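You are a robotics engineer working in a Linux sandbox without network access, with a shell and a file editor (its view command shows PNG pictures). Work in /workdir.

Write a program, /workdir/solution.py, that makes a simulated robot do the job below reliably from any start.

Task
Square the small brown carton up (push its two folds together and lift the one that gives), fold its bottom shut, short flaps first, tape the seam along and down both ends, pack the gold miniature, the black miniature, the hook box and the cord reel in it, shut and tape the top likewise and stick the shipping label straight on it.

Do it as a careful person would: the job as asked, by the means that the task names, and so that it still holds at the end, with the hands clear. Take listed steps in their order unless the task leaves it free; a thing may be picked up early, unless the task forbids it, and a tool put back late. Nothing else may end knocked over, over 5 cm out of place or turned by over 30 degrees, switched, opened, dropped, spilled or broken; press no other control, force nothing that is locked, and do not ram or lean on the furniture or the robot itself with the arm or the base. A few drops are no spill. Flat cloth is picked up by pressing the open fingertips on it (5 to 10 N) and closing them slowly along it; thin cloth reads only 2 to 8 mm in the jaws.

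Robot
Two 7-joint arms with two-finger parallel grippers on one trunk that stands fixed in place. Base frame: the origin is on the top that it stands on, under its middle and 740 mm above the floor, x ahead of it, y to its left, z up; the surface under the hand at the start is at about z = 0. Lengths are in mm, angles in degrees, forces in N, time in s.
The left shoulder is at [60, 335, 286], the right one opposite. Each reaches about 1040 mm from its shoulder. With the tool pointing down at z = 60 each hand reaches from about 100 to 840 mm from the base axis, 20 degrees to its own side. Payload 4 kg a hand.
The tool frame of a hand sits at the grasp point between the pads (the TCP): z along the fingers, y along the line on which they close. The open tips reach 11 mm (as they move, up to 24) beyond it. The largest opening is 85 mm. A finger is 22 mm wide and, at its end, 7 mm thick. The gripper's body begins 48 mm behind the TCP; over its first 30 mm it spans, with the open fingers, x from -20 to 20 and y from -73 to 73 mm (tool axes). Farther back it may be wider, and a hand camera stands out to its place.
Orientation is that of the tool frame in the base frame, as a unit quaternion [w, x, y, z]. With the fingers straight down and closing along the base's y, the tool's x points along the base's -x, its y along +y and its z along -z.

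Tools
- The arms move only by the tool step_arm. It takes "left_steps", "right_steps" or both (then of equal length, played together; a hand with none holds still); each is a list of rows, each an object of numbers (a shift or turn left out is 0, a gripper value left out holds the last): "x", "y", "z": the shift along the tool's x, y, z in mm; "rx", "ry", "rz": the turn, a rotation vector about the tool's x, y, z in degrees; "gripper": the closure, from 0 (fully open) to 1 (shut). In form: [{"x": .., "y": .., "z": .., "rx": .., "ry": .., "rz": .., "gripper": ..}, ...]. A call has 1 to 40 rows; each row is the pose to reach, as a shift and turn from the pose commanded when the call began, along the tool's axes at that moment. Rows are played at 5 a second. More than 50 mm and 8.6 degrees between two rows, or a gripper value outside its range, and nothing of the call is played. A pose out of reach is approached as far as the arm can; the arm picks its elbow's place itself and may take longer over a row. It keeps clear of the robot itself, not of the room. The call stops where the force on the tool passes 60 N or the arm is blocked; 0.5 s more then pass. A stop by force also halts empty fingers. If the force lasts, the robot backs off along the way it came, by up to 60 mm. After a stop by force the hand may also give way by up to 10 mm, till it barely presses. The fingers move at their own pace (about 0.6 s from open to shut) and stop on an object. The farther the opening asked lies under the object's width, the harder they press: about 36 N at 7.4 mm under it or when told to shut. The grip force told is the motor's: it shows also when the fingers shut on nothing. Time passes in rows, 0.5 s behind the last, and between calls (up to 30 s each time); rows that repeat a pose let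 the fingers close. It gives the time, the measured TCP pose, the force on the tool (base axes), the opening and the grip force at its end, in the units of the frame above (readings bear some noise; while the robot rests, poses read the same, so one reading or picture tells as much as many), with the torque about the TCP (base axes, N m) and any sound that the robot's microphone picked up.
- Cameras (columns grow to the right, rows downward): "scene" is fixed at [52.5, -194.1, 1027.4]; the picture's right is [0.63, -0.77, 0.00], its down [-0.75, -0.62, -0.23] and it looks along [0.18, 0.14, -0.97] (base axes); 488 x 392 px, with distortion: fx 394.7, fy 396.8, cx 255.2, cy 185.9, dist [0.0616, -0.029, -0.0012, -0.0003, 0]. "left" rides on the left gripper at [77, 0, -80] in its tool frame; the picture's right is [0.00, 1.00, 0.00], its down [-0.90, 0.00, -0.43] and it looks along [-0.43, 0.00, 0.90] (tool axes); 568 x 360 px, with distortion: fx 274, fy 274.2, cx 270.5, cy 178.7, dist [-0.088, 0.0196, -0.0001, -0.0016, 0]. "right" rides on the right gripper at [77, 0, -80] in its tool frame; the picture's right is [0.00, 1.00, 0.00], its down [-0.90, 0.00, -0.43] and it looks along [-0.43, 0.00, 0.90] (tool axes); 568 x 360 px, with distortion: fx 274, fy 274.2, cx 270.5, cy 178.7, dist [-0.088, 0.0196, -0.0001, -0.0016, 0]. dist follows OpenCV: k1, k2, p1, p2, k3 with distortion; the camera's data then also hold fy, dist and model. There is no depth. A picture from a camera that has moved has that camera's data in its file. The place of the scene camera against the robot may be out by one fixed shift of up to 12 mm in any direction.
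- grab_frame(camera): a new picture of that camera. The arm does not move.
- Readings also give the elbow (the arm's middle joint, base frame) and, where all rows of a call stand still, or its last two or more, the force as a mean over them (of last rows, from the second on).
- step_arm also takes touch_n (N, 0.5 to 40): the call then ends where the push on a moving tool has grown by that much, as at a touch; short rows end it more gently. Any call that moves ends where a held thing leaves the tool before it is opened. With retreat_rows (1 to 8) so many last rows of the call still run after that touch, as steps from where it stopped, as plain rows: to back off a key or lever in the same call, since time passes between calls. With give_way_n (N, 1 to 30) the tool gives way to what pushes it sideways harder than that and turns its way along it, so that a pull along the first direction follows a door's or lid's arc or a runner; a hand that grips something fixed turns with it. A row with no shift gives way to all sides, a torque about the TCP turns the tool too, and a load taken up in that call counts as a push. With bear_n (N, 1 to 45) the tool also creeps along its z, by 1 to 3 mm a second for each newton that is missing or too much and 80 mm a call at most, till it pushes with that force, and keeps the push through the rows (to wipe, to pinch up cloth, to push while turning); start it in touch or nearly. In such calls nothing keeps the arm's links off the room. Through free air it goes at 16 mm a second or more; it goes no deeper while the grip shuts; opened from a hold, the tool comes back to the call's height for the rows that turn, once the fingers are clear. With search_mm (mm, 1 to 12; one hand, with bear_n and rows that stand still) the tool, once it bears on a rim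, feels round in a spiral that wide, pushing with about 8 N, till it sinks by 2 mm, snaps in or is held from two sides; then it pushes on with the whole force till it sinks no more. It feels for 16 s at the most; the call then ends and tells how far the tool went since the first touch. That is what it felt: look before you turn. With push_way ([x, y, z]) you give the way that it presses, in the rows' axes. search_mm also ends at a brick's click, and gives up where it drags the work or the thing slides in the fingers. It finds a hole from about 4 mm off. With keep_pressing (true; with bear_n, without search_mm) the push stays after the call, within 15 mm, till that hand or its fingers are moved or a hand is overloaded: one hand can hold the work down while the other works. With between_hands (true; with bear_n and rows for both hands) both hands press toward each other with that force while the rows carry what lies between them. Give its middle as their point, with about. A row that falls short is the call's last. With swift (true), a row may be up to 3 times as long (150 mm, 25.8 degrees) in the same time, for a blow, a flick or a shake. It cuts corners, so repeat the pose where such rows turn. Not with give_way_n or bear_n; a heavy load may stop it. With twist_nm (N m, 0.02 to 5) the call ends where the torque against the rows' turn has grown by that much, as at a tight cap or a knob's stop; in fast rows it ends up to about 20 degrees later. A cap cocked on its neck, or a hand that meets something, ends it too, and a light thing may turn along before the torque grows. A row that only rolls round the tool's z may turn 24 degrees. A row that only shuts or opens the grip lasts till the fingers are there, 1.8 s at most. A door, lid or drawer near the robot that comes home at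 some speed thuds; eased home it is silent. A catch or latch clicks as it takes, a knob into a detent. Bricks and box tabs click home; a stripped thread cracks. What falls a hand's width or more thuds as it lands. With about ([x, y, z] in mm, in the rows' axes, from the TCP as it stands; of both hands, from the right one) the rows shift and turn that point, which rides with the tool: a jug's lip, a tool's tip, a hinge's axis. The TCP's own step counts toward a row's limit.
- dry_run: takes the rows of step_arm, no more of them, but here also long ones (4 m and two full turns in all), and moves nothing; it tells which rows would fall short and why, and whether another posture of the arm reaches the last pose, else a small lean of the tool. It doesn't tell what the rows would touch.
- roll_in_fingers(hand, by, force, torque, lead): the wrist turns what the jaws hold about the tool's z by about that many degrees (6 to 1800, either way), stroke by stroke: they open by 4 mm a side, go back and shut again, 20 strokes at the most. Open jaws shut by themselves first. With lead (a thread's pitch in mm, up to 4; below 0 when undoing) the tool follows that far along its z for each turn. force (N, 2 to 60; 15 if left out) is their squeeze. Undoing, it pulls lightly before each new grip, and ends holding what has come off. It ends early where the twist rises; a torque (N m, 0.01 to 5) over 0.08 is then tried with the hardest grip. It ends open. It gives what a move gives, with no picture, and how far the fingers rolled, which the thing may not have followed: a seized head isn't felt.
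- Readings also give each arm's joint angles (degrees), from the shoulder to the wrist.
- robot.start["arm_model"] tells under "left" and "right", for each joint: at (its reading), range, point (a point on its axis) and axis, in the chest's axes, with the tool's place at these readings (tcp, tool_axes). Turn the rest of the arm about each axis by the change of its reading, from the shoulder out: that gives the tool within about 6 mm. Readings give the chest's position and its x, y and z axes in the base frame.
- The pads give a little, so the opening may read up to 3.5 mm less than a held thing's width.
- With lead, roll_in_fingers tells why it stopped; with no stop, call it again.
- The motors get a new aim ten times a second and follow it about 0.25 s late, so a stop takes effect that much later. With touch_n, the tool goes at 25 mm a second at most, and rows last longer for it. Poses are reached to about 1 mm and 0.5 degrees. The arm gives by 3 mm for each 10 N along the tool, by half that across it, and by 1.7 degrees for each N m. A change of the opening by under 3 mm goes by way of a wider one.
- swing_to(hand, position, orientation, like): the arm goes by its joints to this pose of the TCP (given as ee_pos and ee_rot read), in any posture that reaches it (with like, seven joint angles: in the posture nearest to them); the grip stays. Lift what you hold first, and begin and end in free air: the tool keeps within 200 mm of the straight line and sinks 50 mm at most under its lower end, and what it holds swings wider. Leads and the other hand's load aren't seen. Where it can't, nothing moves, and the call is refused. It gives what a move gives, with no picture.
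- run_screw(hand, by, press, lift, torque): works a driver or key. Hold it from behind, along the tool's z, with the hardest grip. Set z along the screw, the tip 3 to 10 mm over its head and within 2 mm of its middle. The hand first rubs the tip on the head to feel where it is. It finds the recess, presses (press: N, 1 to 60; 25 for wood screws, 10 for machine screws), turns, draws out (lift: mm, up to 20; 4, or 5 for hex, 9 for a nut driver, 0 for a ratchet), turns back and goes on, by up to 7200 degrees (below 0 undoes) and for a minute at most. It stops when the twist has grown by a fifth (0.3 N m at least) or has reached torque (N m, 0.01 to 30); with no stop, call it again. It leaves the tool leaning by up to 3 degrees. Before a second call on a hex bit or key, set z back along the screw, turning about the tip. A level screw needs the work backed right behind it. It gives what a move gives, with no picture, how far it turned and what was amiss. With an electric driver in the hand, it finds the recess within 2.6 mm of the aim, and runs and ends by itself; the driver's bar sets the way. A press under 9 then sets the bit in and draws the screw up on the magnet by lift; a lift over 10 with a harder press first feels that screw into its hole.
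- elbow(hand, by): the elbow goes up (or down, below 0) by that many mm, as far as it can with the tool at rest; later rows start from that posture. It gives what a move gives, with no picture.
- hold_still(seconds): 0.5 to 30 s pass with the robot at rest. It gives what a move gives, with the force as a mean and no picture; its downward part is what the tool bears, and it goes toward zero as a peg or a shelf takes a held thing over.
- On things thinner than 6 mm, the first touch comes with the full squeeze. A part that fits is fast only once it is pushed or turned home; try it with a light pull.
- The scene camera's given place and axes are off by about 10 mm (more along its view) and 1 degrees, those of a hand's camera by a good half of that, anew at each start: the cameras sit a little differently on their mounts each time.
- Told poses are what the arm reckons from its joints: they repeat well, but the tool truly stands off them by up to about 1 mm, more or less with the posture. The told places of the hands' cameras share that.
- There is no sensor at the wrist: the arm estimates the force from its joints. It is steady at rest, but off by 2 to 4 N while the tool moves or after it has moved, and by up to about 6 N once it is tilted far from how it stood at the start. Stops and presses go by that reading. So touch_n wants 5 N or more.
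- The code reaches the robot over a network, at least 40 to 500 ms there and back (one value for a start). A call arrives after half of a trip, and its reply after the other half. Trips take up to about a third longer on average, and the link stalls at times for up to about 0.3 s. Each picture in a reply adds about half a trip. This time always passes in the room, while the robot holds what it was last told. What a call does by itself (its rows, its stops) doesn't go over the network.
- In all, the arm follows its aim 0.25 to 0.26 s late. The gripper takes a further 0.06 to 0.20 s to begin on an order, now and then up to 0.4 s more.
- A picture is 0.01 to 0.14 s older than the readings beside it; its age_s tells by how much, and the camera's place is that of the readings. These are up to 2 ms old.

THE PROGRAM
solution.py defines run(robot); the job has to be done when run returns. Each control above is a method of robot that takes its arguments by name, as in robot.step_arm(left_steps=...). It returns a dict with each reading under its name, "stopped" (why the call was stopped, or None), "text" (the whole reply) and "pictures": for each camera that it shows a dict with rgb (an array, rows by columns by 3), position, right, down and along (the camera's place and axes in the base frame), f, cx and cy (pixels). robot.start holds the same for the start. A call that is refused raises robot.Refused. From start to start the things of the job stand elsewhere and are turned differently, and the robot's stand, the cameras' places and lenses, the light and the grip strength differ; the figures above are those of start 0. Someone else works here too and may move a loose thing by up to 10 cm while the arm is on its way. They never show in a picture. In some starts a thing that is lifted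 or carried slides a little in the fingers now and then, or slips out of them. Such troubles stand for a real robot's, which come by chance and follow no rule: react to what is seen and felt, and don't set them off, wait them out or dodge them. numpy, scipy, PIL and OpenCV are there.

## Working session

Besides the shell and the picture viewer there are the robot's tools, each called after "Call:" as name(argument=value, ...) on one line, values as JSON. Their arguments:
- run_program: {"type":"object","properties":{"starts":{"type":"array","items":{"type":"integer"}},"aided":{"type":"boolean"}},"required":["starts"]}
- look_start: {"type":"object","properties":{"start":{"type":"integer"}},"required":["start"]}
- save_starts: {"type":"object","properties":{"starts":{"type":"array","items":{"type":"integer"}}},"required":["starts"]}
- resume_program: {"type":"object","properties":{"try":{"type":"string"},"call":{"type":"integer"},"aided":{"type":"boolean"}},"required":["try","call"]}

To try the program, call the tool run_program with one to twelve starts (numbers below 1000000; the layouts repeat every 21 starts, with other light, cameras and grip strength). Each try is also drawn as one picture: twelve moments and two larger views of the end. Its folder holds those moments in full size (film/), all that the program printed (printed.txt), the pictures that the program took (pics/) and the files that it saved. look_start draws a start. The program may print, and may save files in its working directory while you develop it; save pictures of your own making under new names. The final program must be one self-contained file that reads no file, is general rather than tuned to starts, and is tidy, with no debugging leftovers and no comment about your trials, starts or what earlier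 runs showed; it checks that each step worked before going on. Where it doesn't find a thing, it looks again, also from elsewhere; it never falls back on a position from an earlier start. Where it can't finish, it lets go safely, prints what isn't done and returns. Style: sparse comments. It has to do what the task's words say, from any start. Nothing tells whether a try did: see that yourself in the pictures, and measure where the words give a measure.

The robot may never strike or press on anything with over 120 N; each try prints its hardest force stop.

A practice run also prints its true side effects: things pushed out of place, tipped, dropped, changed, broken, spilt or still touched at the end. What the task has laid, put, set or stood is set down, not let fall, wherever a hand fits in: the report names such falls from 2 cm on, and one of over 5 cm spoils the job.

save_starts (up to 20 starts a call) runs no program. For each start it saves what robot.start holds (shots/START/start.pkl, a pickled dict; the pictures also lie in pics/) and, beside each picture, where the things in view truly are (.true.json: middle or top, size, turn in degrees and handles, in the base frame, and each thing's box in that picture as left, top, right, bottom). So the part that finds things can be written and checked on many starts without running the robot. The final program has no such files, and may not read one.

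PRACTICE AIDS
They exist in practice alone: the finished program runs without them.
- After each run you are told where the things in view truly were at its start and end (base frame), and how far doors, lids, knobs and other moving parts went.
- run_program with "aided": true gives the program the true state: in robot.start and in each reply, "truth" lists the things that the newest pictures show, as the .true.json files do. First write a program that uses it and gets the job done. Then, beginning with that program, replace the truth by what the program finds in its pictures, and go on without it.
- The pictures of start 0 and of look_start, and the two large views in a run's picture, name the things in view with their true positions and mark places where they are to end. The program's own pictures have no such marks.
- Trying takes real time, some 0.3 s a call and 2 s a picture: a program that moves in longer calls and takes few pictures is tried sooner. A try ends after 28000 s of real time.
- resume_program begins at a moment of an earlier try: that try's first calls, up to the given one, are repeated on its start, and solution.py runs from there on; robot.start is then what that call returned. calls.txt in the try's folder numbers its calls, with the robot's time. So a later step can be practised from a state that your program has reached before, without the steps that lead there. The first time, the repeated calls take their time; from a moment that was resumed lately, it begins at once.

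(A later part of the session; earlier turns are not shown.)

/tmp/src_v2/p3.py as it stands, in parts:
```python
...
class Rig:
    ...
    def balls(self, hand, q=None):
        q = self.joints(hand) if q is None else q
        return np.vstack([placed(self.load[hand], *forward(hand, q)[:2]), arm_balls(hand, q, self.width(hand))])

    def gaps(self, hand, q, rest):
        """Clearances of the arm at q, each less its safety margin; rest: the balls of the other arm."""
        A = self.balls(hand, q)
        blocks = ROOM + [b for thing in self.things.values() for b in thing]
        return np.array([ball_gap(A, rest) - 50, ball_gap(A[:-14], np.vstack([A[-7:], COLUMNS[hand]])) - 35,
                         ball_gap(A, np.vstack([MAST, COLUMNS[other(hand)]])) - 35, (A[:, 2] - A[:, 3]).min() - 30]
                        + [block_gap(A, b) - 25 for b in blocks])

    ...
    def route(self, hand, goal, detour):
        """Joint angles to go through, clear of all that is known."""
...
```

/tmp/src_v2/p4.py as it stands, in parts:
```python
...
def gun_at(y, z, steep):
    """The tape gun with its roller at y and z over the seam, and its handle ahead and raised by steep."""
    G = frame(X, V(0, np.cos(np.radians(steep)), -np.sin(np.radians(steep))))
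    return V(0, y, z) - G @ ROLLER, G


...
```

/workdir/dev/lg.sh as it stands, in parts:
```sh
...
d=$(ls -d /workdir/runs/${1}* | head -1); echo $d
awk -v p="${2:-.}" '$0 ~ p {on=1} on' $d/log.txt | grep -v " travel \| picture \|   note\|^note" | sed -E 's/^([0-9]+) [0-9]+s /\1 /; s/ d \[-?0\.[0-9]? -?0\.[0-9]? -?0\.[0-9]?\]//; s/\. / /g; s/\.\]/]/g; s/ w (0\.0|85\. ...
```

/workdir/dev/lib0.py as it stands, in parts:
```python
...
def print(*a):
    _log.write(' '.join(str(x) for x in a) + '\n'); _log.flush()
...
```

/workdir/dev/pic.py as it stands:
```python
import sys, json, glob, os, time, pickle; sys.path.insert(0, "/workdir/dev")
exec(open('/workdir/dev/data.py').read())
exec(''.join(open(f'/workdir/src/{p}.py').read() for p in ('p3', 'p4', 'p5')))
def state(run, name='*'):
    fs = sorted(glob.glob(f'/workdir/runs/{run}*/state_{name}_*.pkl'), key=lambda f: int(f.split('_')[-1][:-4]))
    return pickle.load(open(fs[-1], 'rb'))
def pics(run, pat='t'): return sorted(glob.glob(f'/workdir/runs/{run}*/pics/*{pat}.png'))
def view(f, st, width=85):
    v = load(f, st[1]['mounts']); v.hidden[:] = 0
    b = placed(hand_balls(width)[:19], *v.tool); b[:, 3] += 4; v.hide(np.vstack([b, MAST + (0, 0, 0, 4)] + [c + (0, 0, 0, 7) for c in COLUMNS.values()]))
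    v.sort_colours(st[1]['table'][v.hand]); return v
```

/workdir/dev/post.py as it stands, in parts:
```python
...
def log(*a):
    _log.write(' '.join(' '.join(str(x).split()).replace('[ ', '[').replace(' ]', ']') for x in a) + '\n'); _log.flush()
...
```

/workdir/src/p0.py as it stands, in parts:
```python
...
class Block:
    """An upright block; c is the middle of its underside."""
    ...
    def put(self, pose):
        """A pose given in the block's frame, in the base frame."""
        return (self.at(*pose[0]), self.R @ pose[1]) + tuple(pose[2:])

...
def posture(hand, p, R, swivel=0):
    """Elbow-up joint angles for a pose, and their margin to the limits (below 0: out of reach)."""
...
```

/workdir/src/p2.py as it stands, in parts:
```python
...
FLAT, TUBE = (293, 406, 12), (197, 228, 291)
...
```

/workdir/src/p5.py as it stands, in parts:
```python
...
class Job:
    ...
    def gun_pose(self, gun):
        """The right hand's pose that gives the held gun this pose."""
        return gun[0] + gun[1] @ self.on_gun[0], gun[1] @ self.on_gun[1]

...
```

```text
truly, at the start (base frame, mm): gold miniature middle [329.0, 290.0, 51.0], turned -14.0 degrees; small brown carton inside top [112.0, -97.0, 99.0], turned -93.0 degrees; black miniature middle [314.0, 227.0, 51.0], turned -14.0 degrees; hook box middle [279.0, 83.0, 24.0], turned -14.0 degrees; cord reel middle [298.0, 160.0, 30.0], turned -14.0 degrees; shipping label middle [339.0, -307.0, 75.0], turned -91.0 degrees; carton leaflet middle [583.0, -163.0, 133.0], turned -87.0 degrees; label feeder middle [365.0, -308.0, 38.0], turned -91.0 degrees; order board middle [304.0, 183.0, 6.0], turned -14.0 degrees; small brown carton back top flap middle [246.0, -294.0, 12.0], turned to 0.0 degrees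 (shut 90.0, open 0.0); blue team shirt middle [654.0, 221.0, 31.0], its own corners (two of the hem, then the upper outer ends) [[686.0, 232.0, 9.0], [660.0, 239.0, 1.0], [596.0, 307.0, 1.0], [681.0, 121.0, 2.0]], the middle of its top edge [610.0, 204.0, 2.0], 21% lying open; small brown carton front top flap middle [255.0, -105.0, 2.0], turned to 0.0 degrees (shut 90.0, open 0.0); small brown carton left top flap middle [252.0, -89.0, 9.0], turned to 0.0 degrees (shut 90.0, open 0.0)
truly, at the end (base frame, mm): small brown carton middle [142.0, -96.0, 52.0], turned 88.0 degrees; shipping label middle [192.0, -97.0, 105.0], turned 179.0 degrees; small brown carton left top flap middle [235.0, -160.0, 99.0], turned to 89.8 degrees (shut 90.0, open 0.0); small brown carton left wall middle [235.0, -208.0, 52.0], turned to 88.0 degrees (shut 90.0, open 0.0); small brown carton back top flap middle [288.0, -95.0, 103.0], turned to 90.0 degrees (shut 90.0, open 0.0); small brown carton front top flap middle [190.0, -98.0, 103.0], turned to 90.1 degrees (shut 90.0, open 0.0); label feeder middle [365.0, -308.0, 38.0], turned -91.0 degrees; small brown carton back wall middle [336.0, -97.0, 52.0], turned to 92.0 degrees (shut 90.0, open 0.0); small brown carton right top flap middle [243.0, -33.0, 99.0], turned to 89.8 degrees (shut 90.0, open 0.0); red tape gun middle [178.0, -478.0, 29.0], turned 12.0 degrees; small brown carton right wall middle [243.0, 16.0, 52.0], turned to 88.0 degrees (shut 90.0, open 0.0); carton leaflet middle [583.0, -163.0, 133.0], turned -87.0 degrees; order board middle [304.0, 184.0, 6.0], turned -14.0 degrees
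truly, parts that move: small brown carton back top flap turns from 90 (shut) to 0 (open) degrees: 0 at the start, -6 to 90.2 on the way, 90 at the end; small brown carton front top flap turns from 90 (shut) to 0 (open) degrees: 0 at the start, -0.1 to 90.3 on the way, 90.1 at the end; small brown carton left top flap turns from 90 (shut) to 0 (open) degrees: 0 at the start, 0 to 93.7 on the way, 89.8 at the end; small brown carton back wall turns from 90 (shut) to 0 (open) degrees: 178 at the start, 46 to 178 on the way, 92 at the end; small brown carton back bottom flap turns from 90 (shut) to 0 (open) degrees: 0 at the start, -1 to 90.2 on the way, 90 at the end; small brown carton left wall turns from 90 (shut) to 0 (open) degrees: 2 at the start, 2 to 134 on the way, 88 at the end; small brown carton left bottom flap turns from 90 (shut) to 0 (open) degrees: 0 at the start, 0 to 94.4 on the way, 89.8 at the end; small brown carton right top flap turns from 90 (shut) to 0 (open) degrees: -0 at the start, -0 to 94.3 on the way, 89.8 at the end

start 49: the program ran to its end; ended at 1031 s after 400 calls; force stops 0; side effects: none; picture: runs/066_start49/film.png
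truly, at the start (base frame, mm): small brown carton middle [169.0, -116.0, 2.0], turned -101.0 degrees; gold miniature middle [373.0, 191.0, 51.0], turned -75.0 degrees; small brown carton inside top [126.0, -108.0, 99.0], turned -101.0 degrees; black miniature middle [310.0, 175.0, 51.0], turned -75.0 degrees; hook box middle [167.0, 138.0, 24.0], turned -75.0 degrees; cord reel middle [243.0, 158.0, 30.0], turned -75.0 degrees; shipping label middle [338.0, -343.0, 75.0], turned -92.0 degrees; carton leaflet middle [564.0, -176.0, 133.0], turned -87.0 degrees; label feeder middle [364.0, -344.0, 38.0], turned -92.0 degrees; small brown carton back top flap middle [231.0, -321.0, 12.0], turned to 0.0 degrees (shut 90.0, open 0.0); small brown carton front top flap middle [266.0, -135.0, 2.0], turned to 0.0 degrees (shut 90.0, open 0.0); small brown carton left top flap middle [265.0, -119.0, 9.0], turned to 0.0 degrees (shut 90.0, open 0.0); order board middle [266.0, 164.0, 6.0], turned -75.0 degrees; small brown carton left wall middle [172.0, -102.0, 9.0], turned to 2.0 degrees (shut 90.0, open 0.0); small brown carton back wall middle [134.0, -303.0, 12.0], turned to 178.0 degrees (shut 90.0, open 0.0)
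truly, at the end (base frame, mm): small brown carton middle [143.0, -96.0, 52.0], turned 88.0 degrees; shipping label middle [192.0, -99.0, 105.0], turned 178.0 degrees; small brown carton left top flap middle [235.0, -160.0, 99.0], turned to 89.8 degrees (shut 90.0, open 0.0); small brown carton left wall middle [235.0, -208.0, 52.0], turned to 88.0 degrees (shut 90.0, open 0.0); small brown carton back top flap middle [288.0, -95.0, 103.0], turned to 90.0 degrees (shut 90.0, open 0.0); small brown carton front top flap middle [191.0, -98.0, 103.0], turned to 90.1 degrees (shut 90.0, open 0.0); label feeder middle [364.0, -344.0, 38.0], turned -92.0 degrees; small brown carton back wall middle [337.0, -97.0, 52.0], turned to 92.0 degrees (shut 90.0, open 0.0); small brown carton right top flap middle [244.0, -33.0, 99.0], turned to 89.8 degrees (shut 90.0, open 0.0); carton leaflet middle [564.0, -176.0, 133.0], turned -87.0 degrees; small brown carton right wall middle [244.0, 15.0, 52.0], turned to 88.0 degrees (shut 90.0, open 0.0); red tape gun middle [123.0, -513.0, 29.0], turned 0.0 degrees; order board middle [266.0, 164.0, 6.0], turned -76.0 degrees
truly, parts that move: small brown carton back top flap turns from 90 (shut) to 0 (open) degrees: 0 at the start, -4.9 to 90.2 on the way, 90 at the end; small brown carton front top flap turns from 90 (shut) to 0 (open) degrees: 0 at the start, -0.3 to 90.2 on the way, 90.1 at the end; small brown carton left top flap turns from 90 (shut) to 0 (open) degrees: 0 at the start, 0 to 94 on the way, 89.8 at the end; small brown carton left wall turns from 90 (shut) to 0 (open) degrees: 2 at the start, 2 to 132.5 on the way, 88 at the end; small brown carton back wall turns from 90 (shut) to 0 (open) degrees: 178 at the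 start, 47.5 to 178 on the way, 92 at the end; small brown carton back bottom flap turns from 90 (shut) to 0 (open) degrees: 0 at the start, -1.5 to 90.2 on the way, 90 at the end; small brown carton left bottom flap turns from 90 (shut) to 0 (open) degrees: 0 at the start, 0 to 93.9 on the way, 89.8 at the end; small brown carton front bottom flap turns from 90 (shut) to 0 (open) degrees: 0 at the start, -4.6 to 90.2 on the way, 90 at the end

start 52: the program ran to its end; ended at 1052 s after 397 calls; force stops 0; side effects: none; picture: runs/066_start52/film.png
truly, at the start (base frame, mm): gold miniature middle [278.0, 171.0, 51.0], turned -77.0 degrees; small brown carton inside top [78.0, -126.0, 99.0], turned -94.0 degrees; black miniature middle [215.0, 157.0, 51.0], turned -77.0 degrees; hook box middle [70.0, 124.0, 24.0], turned -77.0 degrees; cord reel middle [148.0, 142.0, 30.0], turned -77.0 degrees; shipping label middle [321.0, -366.0, 75.0], turned -83.0 degrees; blue team shirt middle [654.0, 171.0, 31.0], its own corners (two of the hem, then the upper outer ends) [[686.0, 182.0, 9.0], [660.0, 189.0, 1.0], [596.0, 257.0, 1.0], [681.0, 71.0, 2.0]], the middle of its top edge [610.0, 154.0, 2.0], 21% lying open; label feeder middle [347.0, -363.0, 38.0], turned -83.0 degrees; carton leaflet middle [568.0, -243.0, 133.0], turned -90.0 degrees; small brown carton back top flap middle [206.0, -326.0, 12.0], turned to 0.0 degrees (shut 90.0, open 0.0); red tape gun middle [201.0, -533.0, 29.0], turned 2.0 degrees; small brown carton front top flap middle [221.0, -137.0, 2.0], turned to 0.0 degrees (shut 90.0, open 0.0); small brown carton left top flap middle [218.0, -122.0, 9.0], turned to 0.0 degrees (shut 90.0, open 0.0); small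 brown carton back wall middle [108.0, -319.0, 12.0], turned to 178.0 degrees (shut 90.0, open 0.0)
truly, at the end (base frame, mm): small brown carton middle [132.0, -102.0, 52.0], turned 89.0 degrees; shipping label middle [182.0, -105.0, 105.0], turned 179.0 degrees; small brown carton left top flap middle [226.0, -165.0, 99.0], turned to 89.8 degrees (shut 90.0, open 0.0); small brown carton left wall middle [227.0, -213.0, 52.0], turned to 88.0 degrees (shut 90.0, open 0.0); small brown carton back top flap middle [277.0, -99.0, 103.0], turned to 90.0 degrees (shut 90.0, open 0.0); small brown carton front top flap middle [180.0, -103.0, 103.0], turned to 90.1 degrees (shut 90.0, open 0.0); label feeder middle [347.0, -363.0, 38.0], turned -83.0 degrees; small brown carton back wall middle [326.0, -100.0, 52.0], turned to 92.0 degrees (shut 90.0, open 0.0); small brown carton right top flap middle [232.0, -37.0, 99.0], turned to 89.8 degrees (shut 90.0, open 0.0); carton leaflet middle [568.0, -243.0, 133.0], turned -90.0 degrees; small brown carton right wall middle [231.0, 11.0, 52.0], turned to 88.0 degrees (shut 90.0, open 0.0); red tape gun middle [199.0, -534.0, 29.0], turned 2.0 degrees
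truly, parts that move: small brown carton back top flap turns from 90 (shut) to 0 (open) degrees: 0 at the start, -4.8 to 90.2 on the way, 90 at the end; small brown carton front top flap turns from 90 (shut) to 0 (open) degrees: 0 at the start, 0 to 90.2 on the way, 90.1 at the end; small brown carton left top flap turns from 90 (shut) to 0 (open) degrees: 0 at the start, 0 to 93.9 on the way, 89.8 at the end; small brown carton back wall turns from 90 (shut) to 0 (open) degrees: 178 at the start, 45.1 to 178 on the way, 92 at the end; small brown carton back bottom flap turns from 90 (shut) to 0 (open) degrees: 0 at the start, -1.1 to 90.2 on the way, 90 at the end; small brown carton left wall turns from 90 (shut) to 0 (open) degrees: 2 at the start, 2 to 134.9 on the way, 88 at the end; small brown carton left bottom flap turns from 90 (shut) to 0 (open) degrees: 0 at the start, 0 to 94 on the way, 89.8 at the end; small brown carton front bottom flap turns from 90 (shut) to 0 (open) degrees: 0 at the start, -4.9 to 90.2 on the way, 90 at the end

start 53: the program ran to its end; ended at 1167 s after 398 calls; force stops 0; side effects: none; picture: runs/066_start53/film.png
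truly, at the start (base frame, mm): gold miniature middle [305.0, 86.0, 51.0], turned 172.0 degrees; small brown carton inside top [111.0, -27.0, 99.0], turned -96.0 degrees; black miniature middle [314.0, 151.0, 51.0], turned 172.0 degrees; hook box middle [334.0, 297.0, 24.0], turned 172.0 degrees; cord reel middle [323.0, 219.0, 30.0], turned 172.0 degrees; shipping label middle [329.0, -326.0, 75.0], turned -84.0 degrees; carton leaflet middle [536.0, -96.0, 133.0], turned -90.0 degrees; blue team shirt middle [654.0, 221.0, 31.0], its own corners (two of the hem, then the upper outer ends) [[686.0, 232.0, 9.0], [660.0, 239.0, 1.0], [596.0, 307.0, 1.0], [681.0, 121.0, 2.0]], the middle of its top edge [610.0, 204.0, 2.0], 21% lying open; order board middle [320.0, 195.0, 6.0], turned 172.0 degrees; small brown carton left top flap middle [251.0, -27.0, 9.0], turned to 0.0 degrees (shut 90.0, open 0.0); small brown carton front top flap middle [254.0, -42.0, 2.0], turned to 0.0 degrees (shut 90.0, open 0.0); label feeder middle [355.0, -323.0, 38.0], turned -84.0 degrees; small brown carton back top flap middle [233.0, -231.0, 12.0], turned to 0.0 degrees (shut 90.0, open 0.0)
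truly, at the end (base frame, mm): small brown carton middle [143.0, -96.0, 52.0], turned 88.0 degrees; shipping label middle [191.0, -99.0, 105.0], turned 178.0 degrees; small brown carton left top flap middle [236.0, -160.0, 99.0], turned to 89.8 degrees (shut 90.0, open 0.0); small brown carton left wall middle [236.0, -208.0, 52.0], turned to 88.0 degrees (shut 90.0, open 0.0); small brown carton back top flap middle [289.0, -95.0, 103.0], turned to 90.0 degrees (shut 90.0, open 0.0); small brown carton front top flap middle [191.0, -98.0, 103.0], turned to 90.0 degrees (shut 90.0, open 0.0); label feeder middle [355.0, -323.0, 38.0], turned -84.0 degrees; small brown carton back wall middle [337.0, -97.0, 52.0], turned to 92.0 degrees (shut 90.0, open 0.0); small brown carton right top flap middle [244.0, -33.0, 99.0], turned to 89.8 degrees (shut 90.0, open 0.0); red tape gun middle [140.0, -483.0, 29.0], turned 3.0 degrees; small brown carton right wall middle [245.0, 15.0, 52.0], turned to 88.0 degrees (shut 90.0, open 0.0); carton leaflet middle [536.0, -96.0, 133.0], turned -90.0 degrees; order board middle [320.0, 195.0, 6.0], turned 172.0 degrees
truly, parts that move: small brown carton left top flap turns from 90 (shut) to 0 (open) degrees: 0 at the start, 0 to 93.9 on the way, 89.8 at the end; small brown carton front top flap turns from 90 (shut) to 0 (open) degrees: 0 at the start, -0.2 to 90.2 on the way, 90 at the end; small brown carton back top flap turns from 90 (shut) to 0 (open) degrees: 0 at the start, -4.8 to 90.2 on the way, 90 at the end; small brown carton back wall turns from 90 (shut) to 0 (open) degrees: 178 at the start, 46 to 178 on the way, 92 at the end; small brown carton left wall turns from 90 (shut) to 0 (open) degrees: 2 at the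 start, 2 to 134 on the way, 88 at the end; small brown carton left bottom flap turns from 90 (shut) to 0 (open) degrees: 0 at the start, 0 to 94.2 on the way, 89.8 at the end; small brown carton front bottom flap turns from 90 (shut) to 0 (open) degrees: 0 at the start, -5.4 to 90.2 on the way, 90 at the end; small brown carton back bottom flap turns from 90 (shut) to 0 (open) degrees: 0 at the start, -1.1 to 90.2 on the way, 90 at the end

start 56: the program ran to its end; ended at 104 s after 41 calls; force stops 0; side effects: none; picture: runs/066_start56/film.png
truly, at the start (base frame, mm): gold miniature middle [329.0, 178.0, 51.0], turned -95.0 degrees; small brown carton inside top [114.0, -38.0, 99.0], turned -104.0 degrees; black miniature middle [264.0, 183.0, 51.0], turned -95.0 degrees; hook box middle [117.0, 196.0, 24.0], turned -95.0 degrees; cord reel middle [195.0, 189.0, 30.0], turned -95.0 degrees; shipping label middle [320.0, -266.0, 75.0], turned -93.0 degrees; carton leaflet middle [570.0, -52.0, 133.0], turned -90.0 degrees; label feeder middle [346.0, -267.0, 38.0], turned -93.0 degrees; small brown carton left top flap middle [253.0, -56.0, 9.0], turned to 0.0 degrees (shut 90.0, open 0.0); small brown carton front top flap middle [253.0, -72.0, 2.0], turned to 0.0 degrees (shut 90.0, open 0.0); order board middle [219.0, 187.0, 6.0], turned -95.0 degrees; blue team shirt middle [654.0, 271.0, 31.0], its own corners (two of the hem, then the upper outer ends) [[686.0, 282.0, 9.0], [660.0, 289.0, 1.0], [596.0, 357.0, 1.0], [681.0, 171.0, 2.0]], the middle of its top edge [610.0, 254.0, 2.0], 21% lying open; small brown carton back top flap middle [208.0, -256.0, 12.0], turned to 0.0 degrees (shut 90.0, open 0.0); small brown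 carton left wall middle [161.0, -34.0, 9.0], turned to 2.0 degrees (shut 90.0, open 0.0)
truly, at the end (base frame, mm): small brown carton middle [157.0, -48.0, 2.0], turned -104.0 degrees; gold miniature middle [329.0, 178.0, 51.0], turned -95.0 degrees; small brown carton inside top [114.0, -38.0, 99.0], turned -104.0 degrees; black miniature middle [264.0, 183.0, 51.0], turned -95.0 degrees; hook box middle [117.0, 196.0, 24.0], turned -95.0 degrees; cord reel middle [195.0, 189.0, 30.0], turned -95.0 degrees; shipping label middle [320.0, -266.0, 75.0], turned -93.0 degrees; label feeder middle [346.0, -267.0, 38.0], turned -93.0 degrees; small brown carton back top flap middle [208.0, -256.0, 12.0], turned to 0.0 degrees (shut 90.0, open 0.0); small brown carton front top flap middle [253.0, -72.0, 2.0], turned to 0.0 degrees (shut 90.0, open 0.0); small brown carton left top flap middle [253.0, -56.0, 9.0], turned to 0.0 degrees (shut 90.0, open 0.0); small brown carton back wall middle [112.0, -233.0, 12.0], turned to 178.0 degrees (shut 90.0, open 0.0); red tape gun middle [203.0, -459.0, 29.0], turned 2.0 degrees; carton leaflet middle [570.0, -52.0, 133.0], turned -90.0 degrees; small brown carton left wall middle [161.0, -34.0, 9.0], turned to 2.0 degrees (shut 90.0, open 0.0); order board middle [219.0, 187.0, 6.0], turned -95.0 degrees
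truly, parts that move: small brown carton left top flap turns from 90 (shut) to 0 (open) degrees: 0 at the start, 0 to 0 on the way, 0 at the end; small brown carton front top flap turns from 90 (shut) to 0 (open) degrees: 0 at the start, 0 to 0 on the way, 0 at the end; small brown carton back top flap turns from 90 (shut) to 0 (open) degrees: 0 at the start, 0 to 0 on the way, 0 at the end; small brown carton left wall turns from 90 (shut) to 0 (open) degrees: 2 at the start, 2 to 2 on the way, 2 at the end; small brown carton back wall turns from 90 (shut) to 0 (open) degrees: 178 at the start, 178 to 178 on the way, 178 at the end; small brown carton left bottom flap turns from 90 (shut) to 0 (open) degrees: 0 at the start, 0 to 0 on the way, 0 at the end; small brown carton front bottom flap turns from 90 (shut) to 0 (open) degrees: 0 at the start, 0 to 0 on the way, 0 at the end; small brown carton right top flap turns from 90 (shut) to 0 (open) degrees: -0 at the start, -0 to -0 on the way, -0 at the end
TROUBLE the label wasn't found

start 59: the program ran to its end; ended at 1033 s after 395 calls; force stops 0; side effects: none; picture: runs/066_start59/film.png
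truly, at the start (base frame, mm): gold miniature middle [376.0, 236.0, 51.0], turned -83.0 degrees; small brown carton inside top [98.0, -87.0, 99.0], turned -104.0 degrees; black miniature middle [312.0, 228.0, 51.0], turned -83.0 degrees; hook box middle [165.0, 211.0, 24.0], turned -83.0 degrees; cord reel middle [243.0, 220.0, 30.0], turned -83.0 degrees; shipping label middle [325.0, -318.0, 75.0], turned -84.0 degrees; carton leaflet middle [558.0, -111.0, 133.0], turned -93.0 degrees; blue team shirt middle [654.0, 221.0, 31.0], its own corners (two of the hem, then the upper outer ends) [[686.0, 232.0, 9.0], [660.0, 239.0, 1.0], [596.0, 307.0, 1.0], [681.0, 121.0, 2.0]], the middle of its top edge [610.0, 204.0, 2.0], 21% lying open; label feeder middle [350.0, -315.0, 38.0], turned -84.0 degrees; small brown carton left top flap middle [237.0, -106.0, 9.0], turned to 0.0 degrees (shut 90.0, open 0.0); order board middle [267.0, 223.0, 6.0], turned -83.0 degrees; small brown carton front top flap middle [238.0, -122.0, 2.0], turned to 0.0 degrees (shut 90.0, open 0.0); small brown carton back top flap middle [192.0, -306.0, 12.0], turned to 0.0 degrees (shut 90.0, open 0.0); small brown carton left wall middle [145.0, -83.0, 9.0], turned to 2.0 degrees (shut 90.0, open 0.0)
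truly, at the end (base frame, mm): small brown carton middle [136.0, -102.0, 52.0], turned 88.0 degrees; shipping label middle [185.0, -106.0, 105.0], turned 179.0 degrees; small brown carton left top flap middle [229.0, -165.0, 99.0], turned to 89.8 degrees (shut 90.0, open 0.0); small brown carton left wall middle [230.0, -213.0, 52.0], turned to 88.0 degrees (shut 90.0, open 0.0); small brown carton back top flap middle [281.0, -100.0, 103.0], turned to 89.9 degrees (shut 90.0, open 0.0); small brown carton front top flap middle [184.0, -103.0, 103.0], turned to 90.1 degrees (shut 90.0, open 0.0); label feeder middle [350.0, -315.0, 38.0], turned -84.0 degrees; small brown carton back wall middle [329.0, -101.0, 52.0], turned to 92.0 degrees (shut 90.0, open 0.0); small brown carton right top flap middle [236.0, -38.0, 99.0], turned to 89.8 degrees (shut 90.0, open 0.0); red tape gun middle [168.0, -493.0, 29.0], turned 6.0 degrees; small brown carton right wall middle [235.0, 10.0, 52.0], turned to 88.0 degrees (shut 90.0, open 0.0); order board middle [267.0, 223.0, 6.0], turned -83.0 degrees; carton leaflet middle [558.0, -111.0, 133.0], turned -93.0 degrees
truly, parts that move: small brown carton left top flap turns from 90 (shut) to 0 (open) degrees: 0 at the start, 0 to 93.4 on the way, 89.8 at the end; small brown carton front top flap turns from 90 (shut) to 0 (open) degrees: 0 at the start, -0.3 to 90.2 on the way, 90.1 at the end; small brown carton back top flap turns from 90 (shut) to 0 (open) degrees: 0 at the start, -4.4 to 90.2 on the way, 89.9 at the end; small brown carton left wall turns from 90 (shut) to 0 (open) degrees: 2 at the start, 2 to 133.9 on the way, 88 at the end; small brown carton back wall turns from 90 (shut) to 0 (open) degrees: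 178 at the start, 46.1 to 178 on the way, 92 at the end; small brown carton left bottom flap turns from 90 (shut) to 0 (open) degrees: 0 at the start, 0 to 93.6 on the way, 89.8 at the end; small brown carton front bottom flap turns from 90 (shut) to 0 (open) degrees: 0 at the start, -5.6 to 90.2 on the way, 90 at the end; small brown carton back bottom flap turns from 90 (shut) to 0 (open) degrees: 0 at the start, -1.1 to 90.3 on the way, 90 at the end

start 51: the program ran to its end; ended at 373 s after 148 calls; force stops 0; side effects: none; picture: runs/066_start51/film.png
truly, at the start (base frame, mm): gold miniature middle [469.0, 240.0, 51.0], turned -63.0 degrees; small brown carton inside top [70.0, -71.0, 99.0], turned -90.0 degrees; black miniature middle [411.0, 210.0, 51.0], turned -63.0 degrees; hook box middle [279.0, 143.0, 24.0], turned -63.0 degrees; cord reel middle [350.0, 179.0, 30.0], turned -63.0 degrees; shipping label middle [339.0, -346.0, 75.0], turned -90.0 degrees; carton leaflet middle [540.0, -166.0, 133.0], turned -90.0 degrees; label feeder middle [365.0, -346.0, 38.0], turned -90.0 degrees; blue team shirt middle [654.0, 220.0, 31.0], its own corners (two of the hem, then the upper outer ends) [[686.0, 232.0, 9.0], [660.0, 238.0, 1.0], [596.0, 307.0, 1.0], [681.0, 121.0, 2.0]], the middle of its top edge [610.0, 204.0, 2.0], 21% lying open; order board middle [371.0, 190.0, 6.0], turned -63.0 degrees; small brown carton back top flap middle [214.0, -261.0, 12.0], turned to 0.0 degrees (shut 90.0, open 0.0); small brown carton front top flap middle [214.0, -71.0, 2.0], turned to 0.0 degrees (shut 90.0, open 0.0); small brown carton left top flap middle [210.0, -56.0, 9.0], turned to 0.0 degrees (shut 90.0, open 0.0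); small brown carton back wall middle [115.0, -261.0, 12.0], turned to 178.0 degrees (shut 90.0, open 0.0)
truly, at the end (base frame, mm): small brown carton middle [510.0, 146.0, 114.0], turned 125.0 degrees; black miniature middle [454.0, 233.0, 35.0], turned -63.0 degrees; hook box middle [279.0, 143.0, 24.0], turned -63.0 degrees; cord reel middle [350.0, 179.0, 30.0], turned -63.0 degrees; shipping label middle [339.0, -346.0, 75.0], turned -90.0 degrees; small brown carton back bottom flap middle [467.0, 243.0, 256.0], turned to 49.9 degrees (shut 90.0, open 0.0); small brown carton back wall middle [392.0, 193.0, 260.0], turned to 90.1 degrees (shut 90.0, open 0.0); small brown carton right bottom flap middle [453.0, 247.0, 163.0], turned to 87.6 degrees (shut 90.0, open 0.0); label feeder middle [365.0, -346.0, 38.0], turned -90.0 degrees; small brown carton right wall middle [399.0, 243.0, 121.0], turned to 89.9 degrees (shut 90.0, open 0.0); red tape gun middle [130.0, -479.0, 29.0], turned 5.0 degrees; small brown carton back top flap middle [329.0, 123.0, 232.0], turned to 0.3 degrees (shut 90.0, open 0.0); small brown carton right top flap middle [339.0, 175.0, 94.0], turned to 1.3 degrees (shut 90.0, open 0.0); small brown carton front bottom flap middle [541.0, 214.0, 165.0], turned to 49.2 degrees (shut 90.0, open 0.0); small brown carton left bottom flap middle [512.0, 163.0, 239.0], turned to 87.5 degrees (shut 90.0, open 0.0); carton leaflet middle [540.0, -166.0, 133.0], turned -90.0 degrees
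truly, parts that move: small brown carton back top flap turns from 90 (shut) to 0 (open) degrees: 0 at the start, -1 to 3 on the way, 0.3 at the end; small brown carton front top flap turns from 90 (shut) to 0 (open) degrees: 0 at the start, -0.3 to 7.7 on the way, 7.7 at the end; small brown carton left top flap turns from 90 (shut) to 0 (open) degrees: 0 at the start, 0 to 0.2 on the way, 0.1 at the end; small brown carton back wall turns from 90 (shut) to 0 (open) degrees: 178 at the start, 47.7 to 178 on the way, 90.1 at the end; small brown carton back bottom flap turns from 90 (shut) to 0 (open) degrees: 0 at the start, -1 to 87.7 on the way, 49.9 at the end; small brown carton left wall turns from 90 (shut) to 0 (open) degrees: 2 at the start, 2 to 132.3 on the way, 89.5 at the end; small brown carton right top flap turns from 90 (shut) to 0 (open) degrees: -0 at the start, -0 to 1.3 on the way, 1.3 at the end; small brown carton right wall turns from 90 (shut) to 0 (open) degrees: 2 at the start, 2 to 132.3 on the way, 89.9 at the end
TROUBLE the right arm found no way

start 55: the program ran to its end; ended at 1138 s after 404 calls; force stops 0; side effects: none; picture: runs/066_start55/film.png
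truly, at the start (base frame, mm): gold miniature middle [191.0, 164.0, 51.0], turned 94.0 degrees; small brown carton inside top [70.0, -71.0, 99.0], turned -90.0 degrees; black miniature middle [256.0, 169.0, 51.0], turned 94.0 degrees; hook box middle [404.0, 179.0, 24.0], turned 94.0 degrees; cord reel middle [325.0, 174.0, 30.0], turned 94.0 degrees; shipping label middle [339.0, -346.0, 75.0], turned -90.0 degrees; carton leaflet middle [540.0, -166.0, 133.0], turned -90.0 degrees; order board middle [301.0, 172.0, 6.0], turned 94.0 degrees; label feeder middle [365.0, -346.0, 38.0], turned -90.0 degrees; blue team shirt middle [654.0, 220.0, 31.0], its own corners (two of the hem, then the upper outer ends) [[686.0, 232.0, 9.0], [660.0, 238.0, 1.0], [596.0, 307.0, 1.0], [681.0, 121.0, 2.0]], the middle of its top edge [610.0, 204.0, 2.0], 21% lying open; small brown carton back top flap middle [214.0, -261.0, 12.0], turned to 0.0 degrees (shut 90.0, open 0.0); small brown carton front top flap middle [214.0, -71.0, 2.0], turned to 0.0 degrees (shut 90.0, open 0.0); small brown carton left top flap middle [210.0, -56.0, 9.0], turned to 0.0 degrees (shut 90.0, open 0.0); small brown carton back wall middle [115.0, -261.0, 12.0], turned to 178.0 degrees (shut 90.0, open 0.0)
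truly, at the end (base frame, mm): small brown carton middle [144.0, -94.0, 52.0], turned 88.0 degrees; shipping label middle [192.0, -93.0, 105.0], turned 178.0 degrees; small brown carton left top flap middle [236.0, -158.0, 99.0], turned to 89.8 degrees (shut 90.0, open 0.0); small brown carton left wall middle [236.0, -206.0, 52.0], turned to 88.0 degrees (shut 90.0, open 0.0); small brown carton back top flap middle [289.0, -93.0, 103.0], turned to 90.0 degrees (shut 90.0, open 0.0); small brown carton front top flap middle [192.0, -96.0, 103.0], turned to 90.1 degrees (shut 90.0, open 0.0); label feeder middle [365.0, -346.0, 38.0], turned -90.0 degrees; small brown carton back wall middle [337.0, -95.0, 52.0], turned to 92.0 degrees (shut 90.0, open 0.0); small brown carton right top flap middle [245.0, -31.0, 99.0], turned to 89.8 degrees (shut 90.0, open 0.0); carton leaflet middle [540.0, -166.0, 133.0], turned -90.0 degrees; red tape gun middle [129.0, -480.0, 29.0], turned 5.0 degrees; small brown carton right wall middle [245.0, 17.0, 52.0], turned to 88.0 degrees (shut 90.0, open 0.0); order board middle [301.0, 172.0, 6.0], turned 94.0 degrees
truly, parts that move: small brown carton back top flap turns from 90 (shut) to 0 (open) degrees: 0 at the start, -4.8 to 90.2 on the way, 90 at the end; small brown carton front top flap turns from 90 (shut) to 0 (open) degrees: 0 at the start, -0.4 to 90.2 on the way, 90.1 at the end; small brown carton left top flap turns from 90 (shut) to 0 (open) degrees: 0 at the start, 0 to 93.7 on the way, 89.8 at the end; small brown carton back wall turns from 90 (shut) to 0 (open) degrees: 178 at the start, 47.5 to 178 on the way, 92 at the end; small brown carton back bottom flap turns from 90 (shut) to 0 (open) degrees: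 0 at the start, -1.2 to 90.3 on the way, 90 at the end; small brown carton left wall turns from 90 (shut) to 0 (open) degrees: 2 at the start, 2 to 132.5 on the way, 88 at the end; small brown carton right top flap turns from 90 (shut) to 0 (open) degrees: -0 at the start, -0.1 to 94.2 on the way, 89.8 at the end; small brown carton right wall turns from 90 (shut) to 0 (open) degrees: 2 at the start, 2 to 132.5 on the way, 88 at the end

start 58: the program ran to its end; ended at 1080 s after 402 calls; force stops 0; side effects: none; picture: runs/066_start58/film.png
truly, at the start (base frame, mm): gold miniature middle [398.0, 312.0, 51.0], turned -15.0 degrees; small brown carton inside top [70.0, -71.0, 99.0], turned -90.0 degrees; black miniature middle [381.0, 250.0, 51.0], turned -15.0 degrees; hook box middle [343.0, 107.0, 24.0], turned -15.0 degrees; cord reel middle [364.0, 183.0, 30.0], turned -15.0 degrees; shipping label middle [339.0, -346.0, 75.0], turned -90.0 degrees; carton leaflet middle [540.0, -166.0, 133.0], turned -90.0 degrees; label feeder middle [365.0, -346.0, 38.0], turned -90.0 degrees; order board middle [370.0, 206.0, 6.0], turned -15.0 degrees; small brown carton back top flap middle [214.0, -261.0, 12.0], turned to 0.0 degrees (shut 90.0, open 0.0); blue team shirt middle [654.0, 221.0, 31.0], its own corners (two of the hem, then the upper outer ends) [[686.0, 232.0, 9.0], [660.0, 239.0, 1.0], [596.0, 307.0, 1.0], [681.0, 121.0, 2.0]], the middle of its top edge [610.0, 204.0, 2.0], 21% lying open; small brown carton front top flap middle [214.0, -71.0, 2.0], turned to 0.0 degrees (shut 90.0, open 0.0); small brown carton left top flap middle [210.0, -56.0, 9.0], turned to 0.0 degrees (shut 90.0, open 0.0)
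truly, at the end (base frame, mm): small brown carton middle [144.0, -99.0, 52.0], turned 88.0 degrees; shipping label middle [194.0, -103.0, 105.0], turned 178.0 degrees; small brown carton left top flap middle [237.0, -164.0, 99.0], turned to 89.8 degrees (shut 90.0, open 0.0); small brown carton left wall middle [237.0, -212.0, 52.0], turned to 88.0 degrees (shut 90.0, open 0.0); small brown carton back top flap middle [290.0, -99.0, 103.0], turned to 90.0 degrees (shut 90.0, open 0.0); small brown carton front top flap middle [193.0, -101.0, 103.0], turned to 90.1 degrees (shut 90.0, open 0.0); label feeder middle [365.0, -346.0, 38.0], turned -90.0 degrees; small brown carton back wall middle [338.0, -101.0, 52.0], turned to 92.0 degrees (shut 90.0, open 0.0); small brown carton right top flap middle [245.0, -37.0, 99.0], turned to 89.8 degrees (shut 90.0, open 0.0); carton leaflet middle [540.0, -166.0, 133.0], turned -90.0 degrees; red tape gun middle [128.0, -481.0, 29.0], turned 5.0 degrees; small brown carton right wall middle [246.0, 12.0, 52.0], turned to 88.0 degrees (shut 90.0, open 0.0); order board middle [370.0, 206.0, 6.0], turned -15.0 degrees
truly, parts that move: small brown carton back top flap turns from 90 (shut) to 0 (open) degrees: 0 at the start, -4.9 to 90.2 on the way, 90 at the end; small brown carton front top flap turns from 90 (shut) to 0 (open) degrees: 0 at the start, -0.3 to 90.2 on the way, 90.1 at the end; small brown carton left top flap turns from 90 (shut) to 0 (open) degrees: 0 at the start, 0 to 93.8 on the way, 89.8 at the end; small brown carton back wall turns from 90 (shut) to 0 (open) degrees: 178 at the start, 47.9 to 178 on the way, 92 at the end; small brown carton back bottom flap turns from 90 (shut) to 0 (open) degrees: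 0 at the start, -1.5 to 90.2 on the way, 90 at the end; small brown carton left wall turns from 90 (shut) to 0 (open) degrees: 2 at the start, 2 to 132.1 on the way, 88 at the end; small brown carton right top flap turns from 90 (shut) to 0 (open) degrees: -0 at the start, -0 to 94.4 on the way, 89.8 at the end; small brown carton right wall turns from 90 (shut) to 0 (open) degrees: 2 at the start, 2 to 132.1 on the way, 88 at the end
```

```bash
cd /workdir; grep -v " picture " runs/066_start51/log.txt | awk '/fold_long_flaps/{on=1} on' | cut -c1-210 | sed -E 's/ [a-z][BT]=(90|89)//g; s/ in\[[^ ]*//' | tail -42; grep "find_label" runs/066_start56/log.txt
```

```text
110 287s fold_long_flaps:1381 r [344 -256 355] d [0.2 -0.1 0.6] F [0 -1 -1] w 0.0
T W=88 bB=87 body[349,-102,146]/89/90 fB=88
note carton [239.5 -98.8 0.] 0.3 [197. 228. 199.]
111 288s view_box:1151 travel r [376 -267 324] d [0.3 0.1 0.1] F [0 -2 -1] w 0.0 q [0 22 0 84 -12 102 -93]
112 290s view_box:1151 r [376 -267 324] d [0.2 0.2 0.2] F [1 -2 0] w 85.1
114 294s view_top:1156 travel r [275 -266 384] d [-0.2 0.3 0.1] F [2 0 -1] w 85.1 q [-14 9 3 99 -25 109 -154]
T W=88 bB=88 body[349,-102,146]/89/90 fB=88
= find_box [252.7 -91.4 0.] -2.1 [197. 228. 199.] q [0.62]
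note carton [252.7 -91.4 0.] -2.1 [197. 228. 199.]
116 304s park:1045 travel r [300 -400 330] d [-0.1 0.1 0.3] F [0 0 -1] w 85.1 q [-13 -8 3 110 0 78 16]
120 314s grasp_gun:1402 travel r [79 -502 189] d [0.2 0.2 0.2] F [0 1 0] w 85.1 q [-162 22 -32 133 -22 63 150]
= find_gun [130.1 -480.4 0.] 5.5 [307. 125. 58.] q [0.47]
122 316s grasp_gun:1406 r [80 -502 83] d [0.6 0.3 -0.6] F [-2 2 1] w 55.2
123 319s grasp_gun:1407 r [80 -502 29] d [0.6 0.2 -0.1] F [-1 1 2] w 55.2
124 320s grasp_gun:1407 r [79 -502 29] d [0.2 0.2 0.] F [-2 1 2] w 22.1
T W=88 bB=88 body[349,-102,146]/89/90 fB=88 red tape gun[130,-480,29]/5/0
T W=88 bB=88 body[349,-102,146]/89/90 fB=88
= hub_in_hand [2.4 1.8 -0.2 0.5]
126 322s use_gun:1492 r [79 -502 189] d [-0.2 -0.4 -0.3] F [-2 2 -2] w 22.1
T W=88 bB=88 body[349,-102,146]/89/90 fB=88 red tape gun[129,-481,188]/5/1
129 332s park:1045 travel r [300 -400 330] d [-0.2 -0.3 -0.3] F [-2 1 -6] w 22.1 q [-18 -8 -1 110 0 78 17]
129 332s tape:1462 travel r [300 -400 330] d [-0.2 -0.3 -0.3] F [-2 1 -6] w 22.1 g [-0.1 -0.6 -0.1] q [-18 -8 -1 110 0 78 17]
130 335s draw_back:1053 l [225 -133 270] d [-0.9 0.7 0.4] F [1 2 -1] w 85.1
T W=88 bB=51 body[333,-84,147]/92/90 fB=52 red tape gun[336,-383,293]/0/45
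133 342s park:1045 travel l [300 470 300] d [-0.3 0.3 0.2] F [1 -1 0] w 85.1 q [-24 -3 6 111 0 72 30]
136 352s stow_gun:1421 travel r [79 -502 188] d [-0.4 0.3 -0.6] F [-2 2 -2] w 22.1 q [-162 21 -32 134 -22 63 150]
T bB=50 black miniature[454,233,35]/-63/72 body[510,146,114]/125/41 fB=49 gold miniature[522,269,20]/-62/95 rB=88 red tape gun[128,-480,183]/5/3
= hub_in_hand [1.7 1.6 -2.4 3.5]
138 354s stow_gun:1423 r [80 -502 45] d [0.6 0.1 -0.9] F [-2 2 0] w 22.1
T bB=50 body[510,146,114]/125/41 fB=49 rB=88 red tape gun[130,-480,43]/5/0
139 356s stow_gun:1424 r [80 -502 32] d [0.3 0. 1.3] F [0 2 2] w 22.1
T bB=50 body[510,146,114]/125/41 fB=49 rB=88 red tape gun[129,-480,29]/5/0
140 358s stow_gun:1426 r [80 -502 32] d [0.5 0.1 1.5] F [0 2 2] w 54.7
T bB=50 body[510,146,114]/125/41 fB=49 rB=88 red tape gun[130,-479,29]/5/0
141 360s stow_gun:1427 r [80 -502 191] d [0.3 -0.1 -0.2] F [-2 2 1] w 54.7
T bB=50 body[510,146,114]/125/41 fB=49 rB=88
note tape gun [129.4 -480.6 0.] 5.1 [307. 125. 58.]
145 371s park:1045 travel r [300 -400 330] d [0.4 0.3 0.3] F [-1 -1 -1] w 54.7 q [-18 -8 -1 109 0 78 17]
TROUBLE the right arm found no way
146 372s give_up:1075 l [300 470 300] d [-0.1 0.2 0.1] F [0 0 0] w 85.1
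T bB=50 body[510,146,114]/125/41 fB=49 lB=88 rB=88
147 373s give_up:1075 r [300 -400 330] d [0.4 0.2 0.1] F [-2 -1 -2] w 74.9
= find_label None
= find_label None
= find_label None
= find_label None
= find_label None
= find_label None
```

```bash
cd /workdir; for s in 43 45; do grep -v " picture \| travel " runs/066_start$s/log.txt | grep -B3 -A14 "held thing left" | awk '/pack|pick|tape|gun|note|find_|STOP|^T.*(hook|reel|mini)/' | cut -c1-200 | sed -E 's/ [a-z][BT]=(90|89)//g; s/ in\[[^ ]*//; s/body[^ ]*//' | grep -A9 -B2 "STOP" | tail -24; echo; done
```

```text
57 STOP stopped in row 3 (left hand): the held thing left the tool; the commanded pose is now the measured one ('l', [316.5, 50.2, 242.9], [-1.2, 0.4, 2.2]) ('r', [219.7, -139.7, 69.3], [-3.7, -1.1, 1
310 856s grasp_gun:1407 r [130 -523 29] d [0.1 0.1 0.1] F [-2 0 1] w 55.2
311 858s grasp_gun:1407 r [131 -523 29] d [0.4 0.4 0.4] F [-2 0 1] w 22.0
313 STOP stopped in row 7 (right hand): the held thing left the tool; the commanded pose is now the measured one ('l', [230.5, -151.4, 122.6], [-1.9, 0.4, 2.6]) ('r', [130.5, -522.3, 189.3], [-2.2, 1.
313 860s use_gun:1492 TOUCH r [130 -522 189] d [0. 0. 0.] F [-2 1 -1] w 0.0
T W=89 bT=87 black miniature[210,-145,47]/-90/0  cord reel[229,-46,52]/-100/0 fT=86
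= find_gun [155. -490.6 0.] 10.6 [307. 125. 58.] q [0.0]
note tape gun [155. -490.6 0.] 10.6 [307. 125. 58.]
= find_gun [155. -490.8 0.] 11.0 [307. 125. 58.] q [0.47]
327 898s grasp_gun:1406 r [108 -517 84] d [0.4 0.1 0.] F [-1 -1 3] w 54.8
T W=89 bT=87  fT=86 red tape gun[154,-492,29]/10/0
328 901s grasp_gun:1407 r [107 -516 29] d [0.1 0.4 -0.1] F [-3 1 1] w 54.8
329 903s grasp_gun:1407 r [107 -517 29] d [0. 0.1 0.3] F [-2 2 0] w 22.0

69 STOP stopped in row 3 (left hand): the held thing left the tool; the commanded pose is now the measured one ('l', [304.3, -20.7, 243.2], [0.4, 2.5, 3.8]) ('r', [212.7, -212.3, 78.1], [-1.2, 0.3, 0.
79 STOP stopped in row 3 (left hand): the held thing left the tool; the commanded pose is now the measured one ('l', [328.5, 2.5, 174.3], [-2.8, -0.5, 0.6]) ('r', [235.6, -210.1, 185.0], [-0.8, 0.0, -
note carton [230.4 -74.9 0.] 62.4 [197. 228. 291.]
135 391s use_gun:1492 r [93 -539 189] d [0.7 0.4 0.4] F [-3 0 -1] w 0.0
T W=88 bB=88  fB=88 red tape gun[154,-578,30]/0/1
136 STOP stopped (right hand): the held thing left the tool; the commanded pose is now the measured one ('l', [238.6, -150.5, 217.6], [-2.2, -1.5, 4.8]) ('r', [93.1, -539.0, 188.7], [-2.4, 0.0, -1.1])
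= find_gun [154.5 -577.1 0.] 0.4 [307. 125. 58.] q [0.0]
note tape gun [154.5 -577.1 0.] 0.4 [307. 125. 58.]
T W=88 bB=85  fB=87 red tape gun[154,-579,29]/0/0
= find_gun [154.2 -577.4 0.] 0.7 [307. 125. 58.] q [0.45]
151 431s grasp_gun:1406 r [104 -594 84] d [0.9 0.2 -0.3] F [-1 -1 -1] w 54.8
152 434s grasp_gun:1407 r [103 -594 29] d [0.1 0. 0.4] F [-1 0 -3] w 54.8
153 436s grasp_gun:1407 r [102 -595 29] d [-0.2 -0.2 0.4] F [-2 -1 -2] w 22.0
T W=88 bB=85  fB=86 red tape gun[154,-577,29]/0/0
```

```bash
cd /workdir; cat >> dev/pic.py <<'E'
def unflat(x):
    if isinstance(x, tuple) and len(x) == 4 and isinstance(x[0], str) and x[0] == 'Block': return Block(*x[1:])
    if isinstance(x, dict): return {k: unflat(v) for k, v in x.items()}
    return [unflat(v) for v in x] if isinstance(x, list) else x
def job_of(run, name):
    a, b, last, n = state(run, name)
    class R: start = last
    job = Job(R); vars(job).update(unflat(a)); vars(job.rig).update(unflat(b)); return job
def pics_until(run, n):
    d = glob.glob(f'/workdir/runs/{run}*')[0]; k = sum(1 for l in open(d + '/log.txt') if ' picture ' in l and 'scene' not in l and int(l.split()[0]) <= n)
    return [x for x in sorted(glob.glob(d + '/pics/*t.png')) if not os.path.basename(x).startswith('000')][:k]
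E
cat > /tmp/a7.py <<'E'
exec(open('/workdir/dev/pic.py').read())
for s in (51,55,58,42,43,45,46,49,52,53,59):
  for top in (199,105):
    if not glob.glob(f'/workdir/runs/066_start{s}/state_tape{top}*'): continue
    job=job_of(f'066_start{s}',f'tape{top}'); rig=job.rig
    pose=job.box.put(job.gun_pose(gun_at(TUBE[1]/2+50,top+30,82)))
    q,m=posture('right',*pose,-40 if top>150 else -20); rest=rig.balls('left'); t=time.time()
    r=[rig.route('right',q,False) for _ in range(4)]
    print(s,top,job.box.c,'L',rig.pose('left')[0],np.round(q),round(m),np.round(rig.gaps('right',q,rest)[:4]),[x and len(x) for x in r],f'{(time.time()-t)/4:.1f}s')
E
python3 /tmp/a7.py; grep -h -A1 "body.*14[567]\]" runs/066_start*/log.txt | grep -B1 "= find_box" | grep -o "body[^ ]*\|= find_box.*" | paste - - | cut -c1-120 | head -40
```

```text
51 199 [252.7 -91.4   0. ] L [ 242.3 -151.4  215.6] [ 25.  40. -40.  51. -20. 111. -65.] 6 [ 30. 182. 163. 187.] [None, None, 3, 3] 0.2s
55 199 [254.3 -93.4   0. ] L [ 244.3 -148.3  216.2] [ 25.  40. -40.  51. -20. 111. -65.] 6 [ 28. 181. 165. 187.] [None, None, None, 3] 0.3s
55 105 [242.6 -96.3   0. ] L [ 244.6 -149.5  121. ] [ 32.  37. -20.  69. -26. 100. -47.] 17 [ 24. 198. 118.  93.] [2, 2, 2, 2] 0.1s
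58 199 [259.2 -89.1   0. ] L [ 244.1 -148.2  215.7] [ 26.  41. -40.  49. -19. 112. -65.] 5 [ 34. 179. 167. 187.] [None, None, None, None] 0.2s
58 105 [ 242.5 -101.4    0. ] L [ 245.1 -154.9  121.3] [ 31.  37. -20.  70. -27. 100. -47.] 17 [ 25. 198. 118.  93.] [2, 2, 2, 2] 0.1s
42 199 [238.  -97.6   0. ] L [ 231.2 -157.1  215.1] [ 24.  38. -40.  56. -21. 109. -64.] 8 [ 24. 188. 156. 187.] [3, 2, None, 3] 0.2s
42 105 [227.2 -99.2   0. ] L [ 229.6 -152.7  120.9] [ 32.  35. -20.  72. -27.  98. -47.] 19 [ 25. 198. 105.  93.] [2, 2, 2, 2] 0.2s
43 199 [240.9 -89.8   0. ] L [ 232.2 -149.9  215.9] [ 26.  39. -40.  54. -20. 110. -65.] 7 [ 24. 186. 152. 187.] [2, 3, 2, 2] 0.2s
43 105 [229.1 -98.4   0. ] L [ 230.6 -151.4  122.9] [ 33.  36. -20.  72. -27.  99. -47.] 18 [ 22. 198. 104.  93.] [2, 2, 2, 2] 0.1s
45 199 [246.1 -95.7   0. ] L [ 239.  -150.5  218. ] [ 25.  39. -40.  53. -20. 111. -64.] 6 [ 22. 182. 158. 187.] [None, 3, 2, 2] 0.2s
45 105 [236.1 -97.6   0. ] L [ 237.3 -151.   121.1] [ 32.  36. -20.  70. -27. 100. -47.] 17 [ 24. 198. 113.  93.] [2, 2, 2, 2] 0.2s
46 199 [256.1 -90.    0. ] L [ 245.6 -151.   215.3] [ 26.  41. -40.  50. -19. 112. -65.] 5 [ 26. 179. 162. 187.] [None, None, 2, 2] 0.2s
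46 105 [241.  -97.8   0. ] L [ 243.2 -151.7  121.2] [ 32.  37. -20.  69. -26. 100. -47.] 17 [ 25. 198. 116.  93.] [2, 2, 2, 2] 0.2s
49 199 [251.1 -94.5   0. ] L [ 243.3 -148.4  215.6] [ 26.  40. -40.  52. -20. 111. -64.] 6 [ 21. 180. 160. 187.] [None, None, 3, 3] 0.3s
49 105 [242.4 -98.3   0. ] L [ 243.7 -151.4  121. ] [ 32.  37. -20.  69. -26. 100. -47.] 17 [ 24. 198. 117.  93.] [2, 2, 2, 2] 0.1s
52 199 [240.9 -94.4   0. ] L [ 233.2 -149.7  215.4] [ 26.  39. -40.  54. -20. 110. -64.] 7 [ 21. 184. 153. 187.] [None, 3, 2, 2] 0.2s
52 105 [ 230.5 -102.4    0. ] L [ 232.2 -157.   121.7] [ 33.  35. -20.  72. -27.  99. -46.] 18 [ 21. 197. 103.  93.] [2, 2, 2, 2] 0.2s
53 199 [252.5 -95.5   0. ] L [ 244.  -149.6  215.6] [ 26.  40. -40.  52. -19. 112. -64.] 5 [ 21. 178. 160. 187.] [None, None, None, None] 0.3s
53 105 [240.8 -98.4   0. ] L [ 241.6 -150.8  120.9] [ 32.  37. -20.  70. -27. 100. -47.] 17 [ 26. 198. 118.  93.] [2, 2, 2, 2] 0.1s
59 199 [244.4 -94.    0. ] L [ 234.5 -153.2  215.2] [ 25.  39. -40.  54. -20. 110. -65.] 7 [ 27. 185. 159. 187.] [2, None, 3, 2] 0.2s
59 105 [ 232.6 -101.9    0. ] L [ 234.9 -155.8  121. ] [ 32.  36. -20.  72. -27.  99. -46.] 18 [ 24. 198. 107.  93.] [2, 2, 2, 2] 0.2s
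body[343,-100,146]/89/90	= find_box [246.1 -95.7 0.] -0.9 [197. 228. 199.] q [0.59]
body[349,-102,146]/89/90	= find_box [252.7 -91.4 0.] -2.1 [197. 228. 199.] q [0.62]
```

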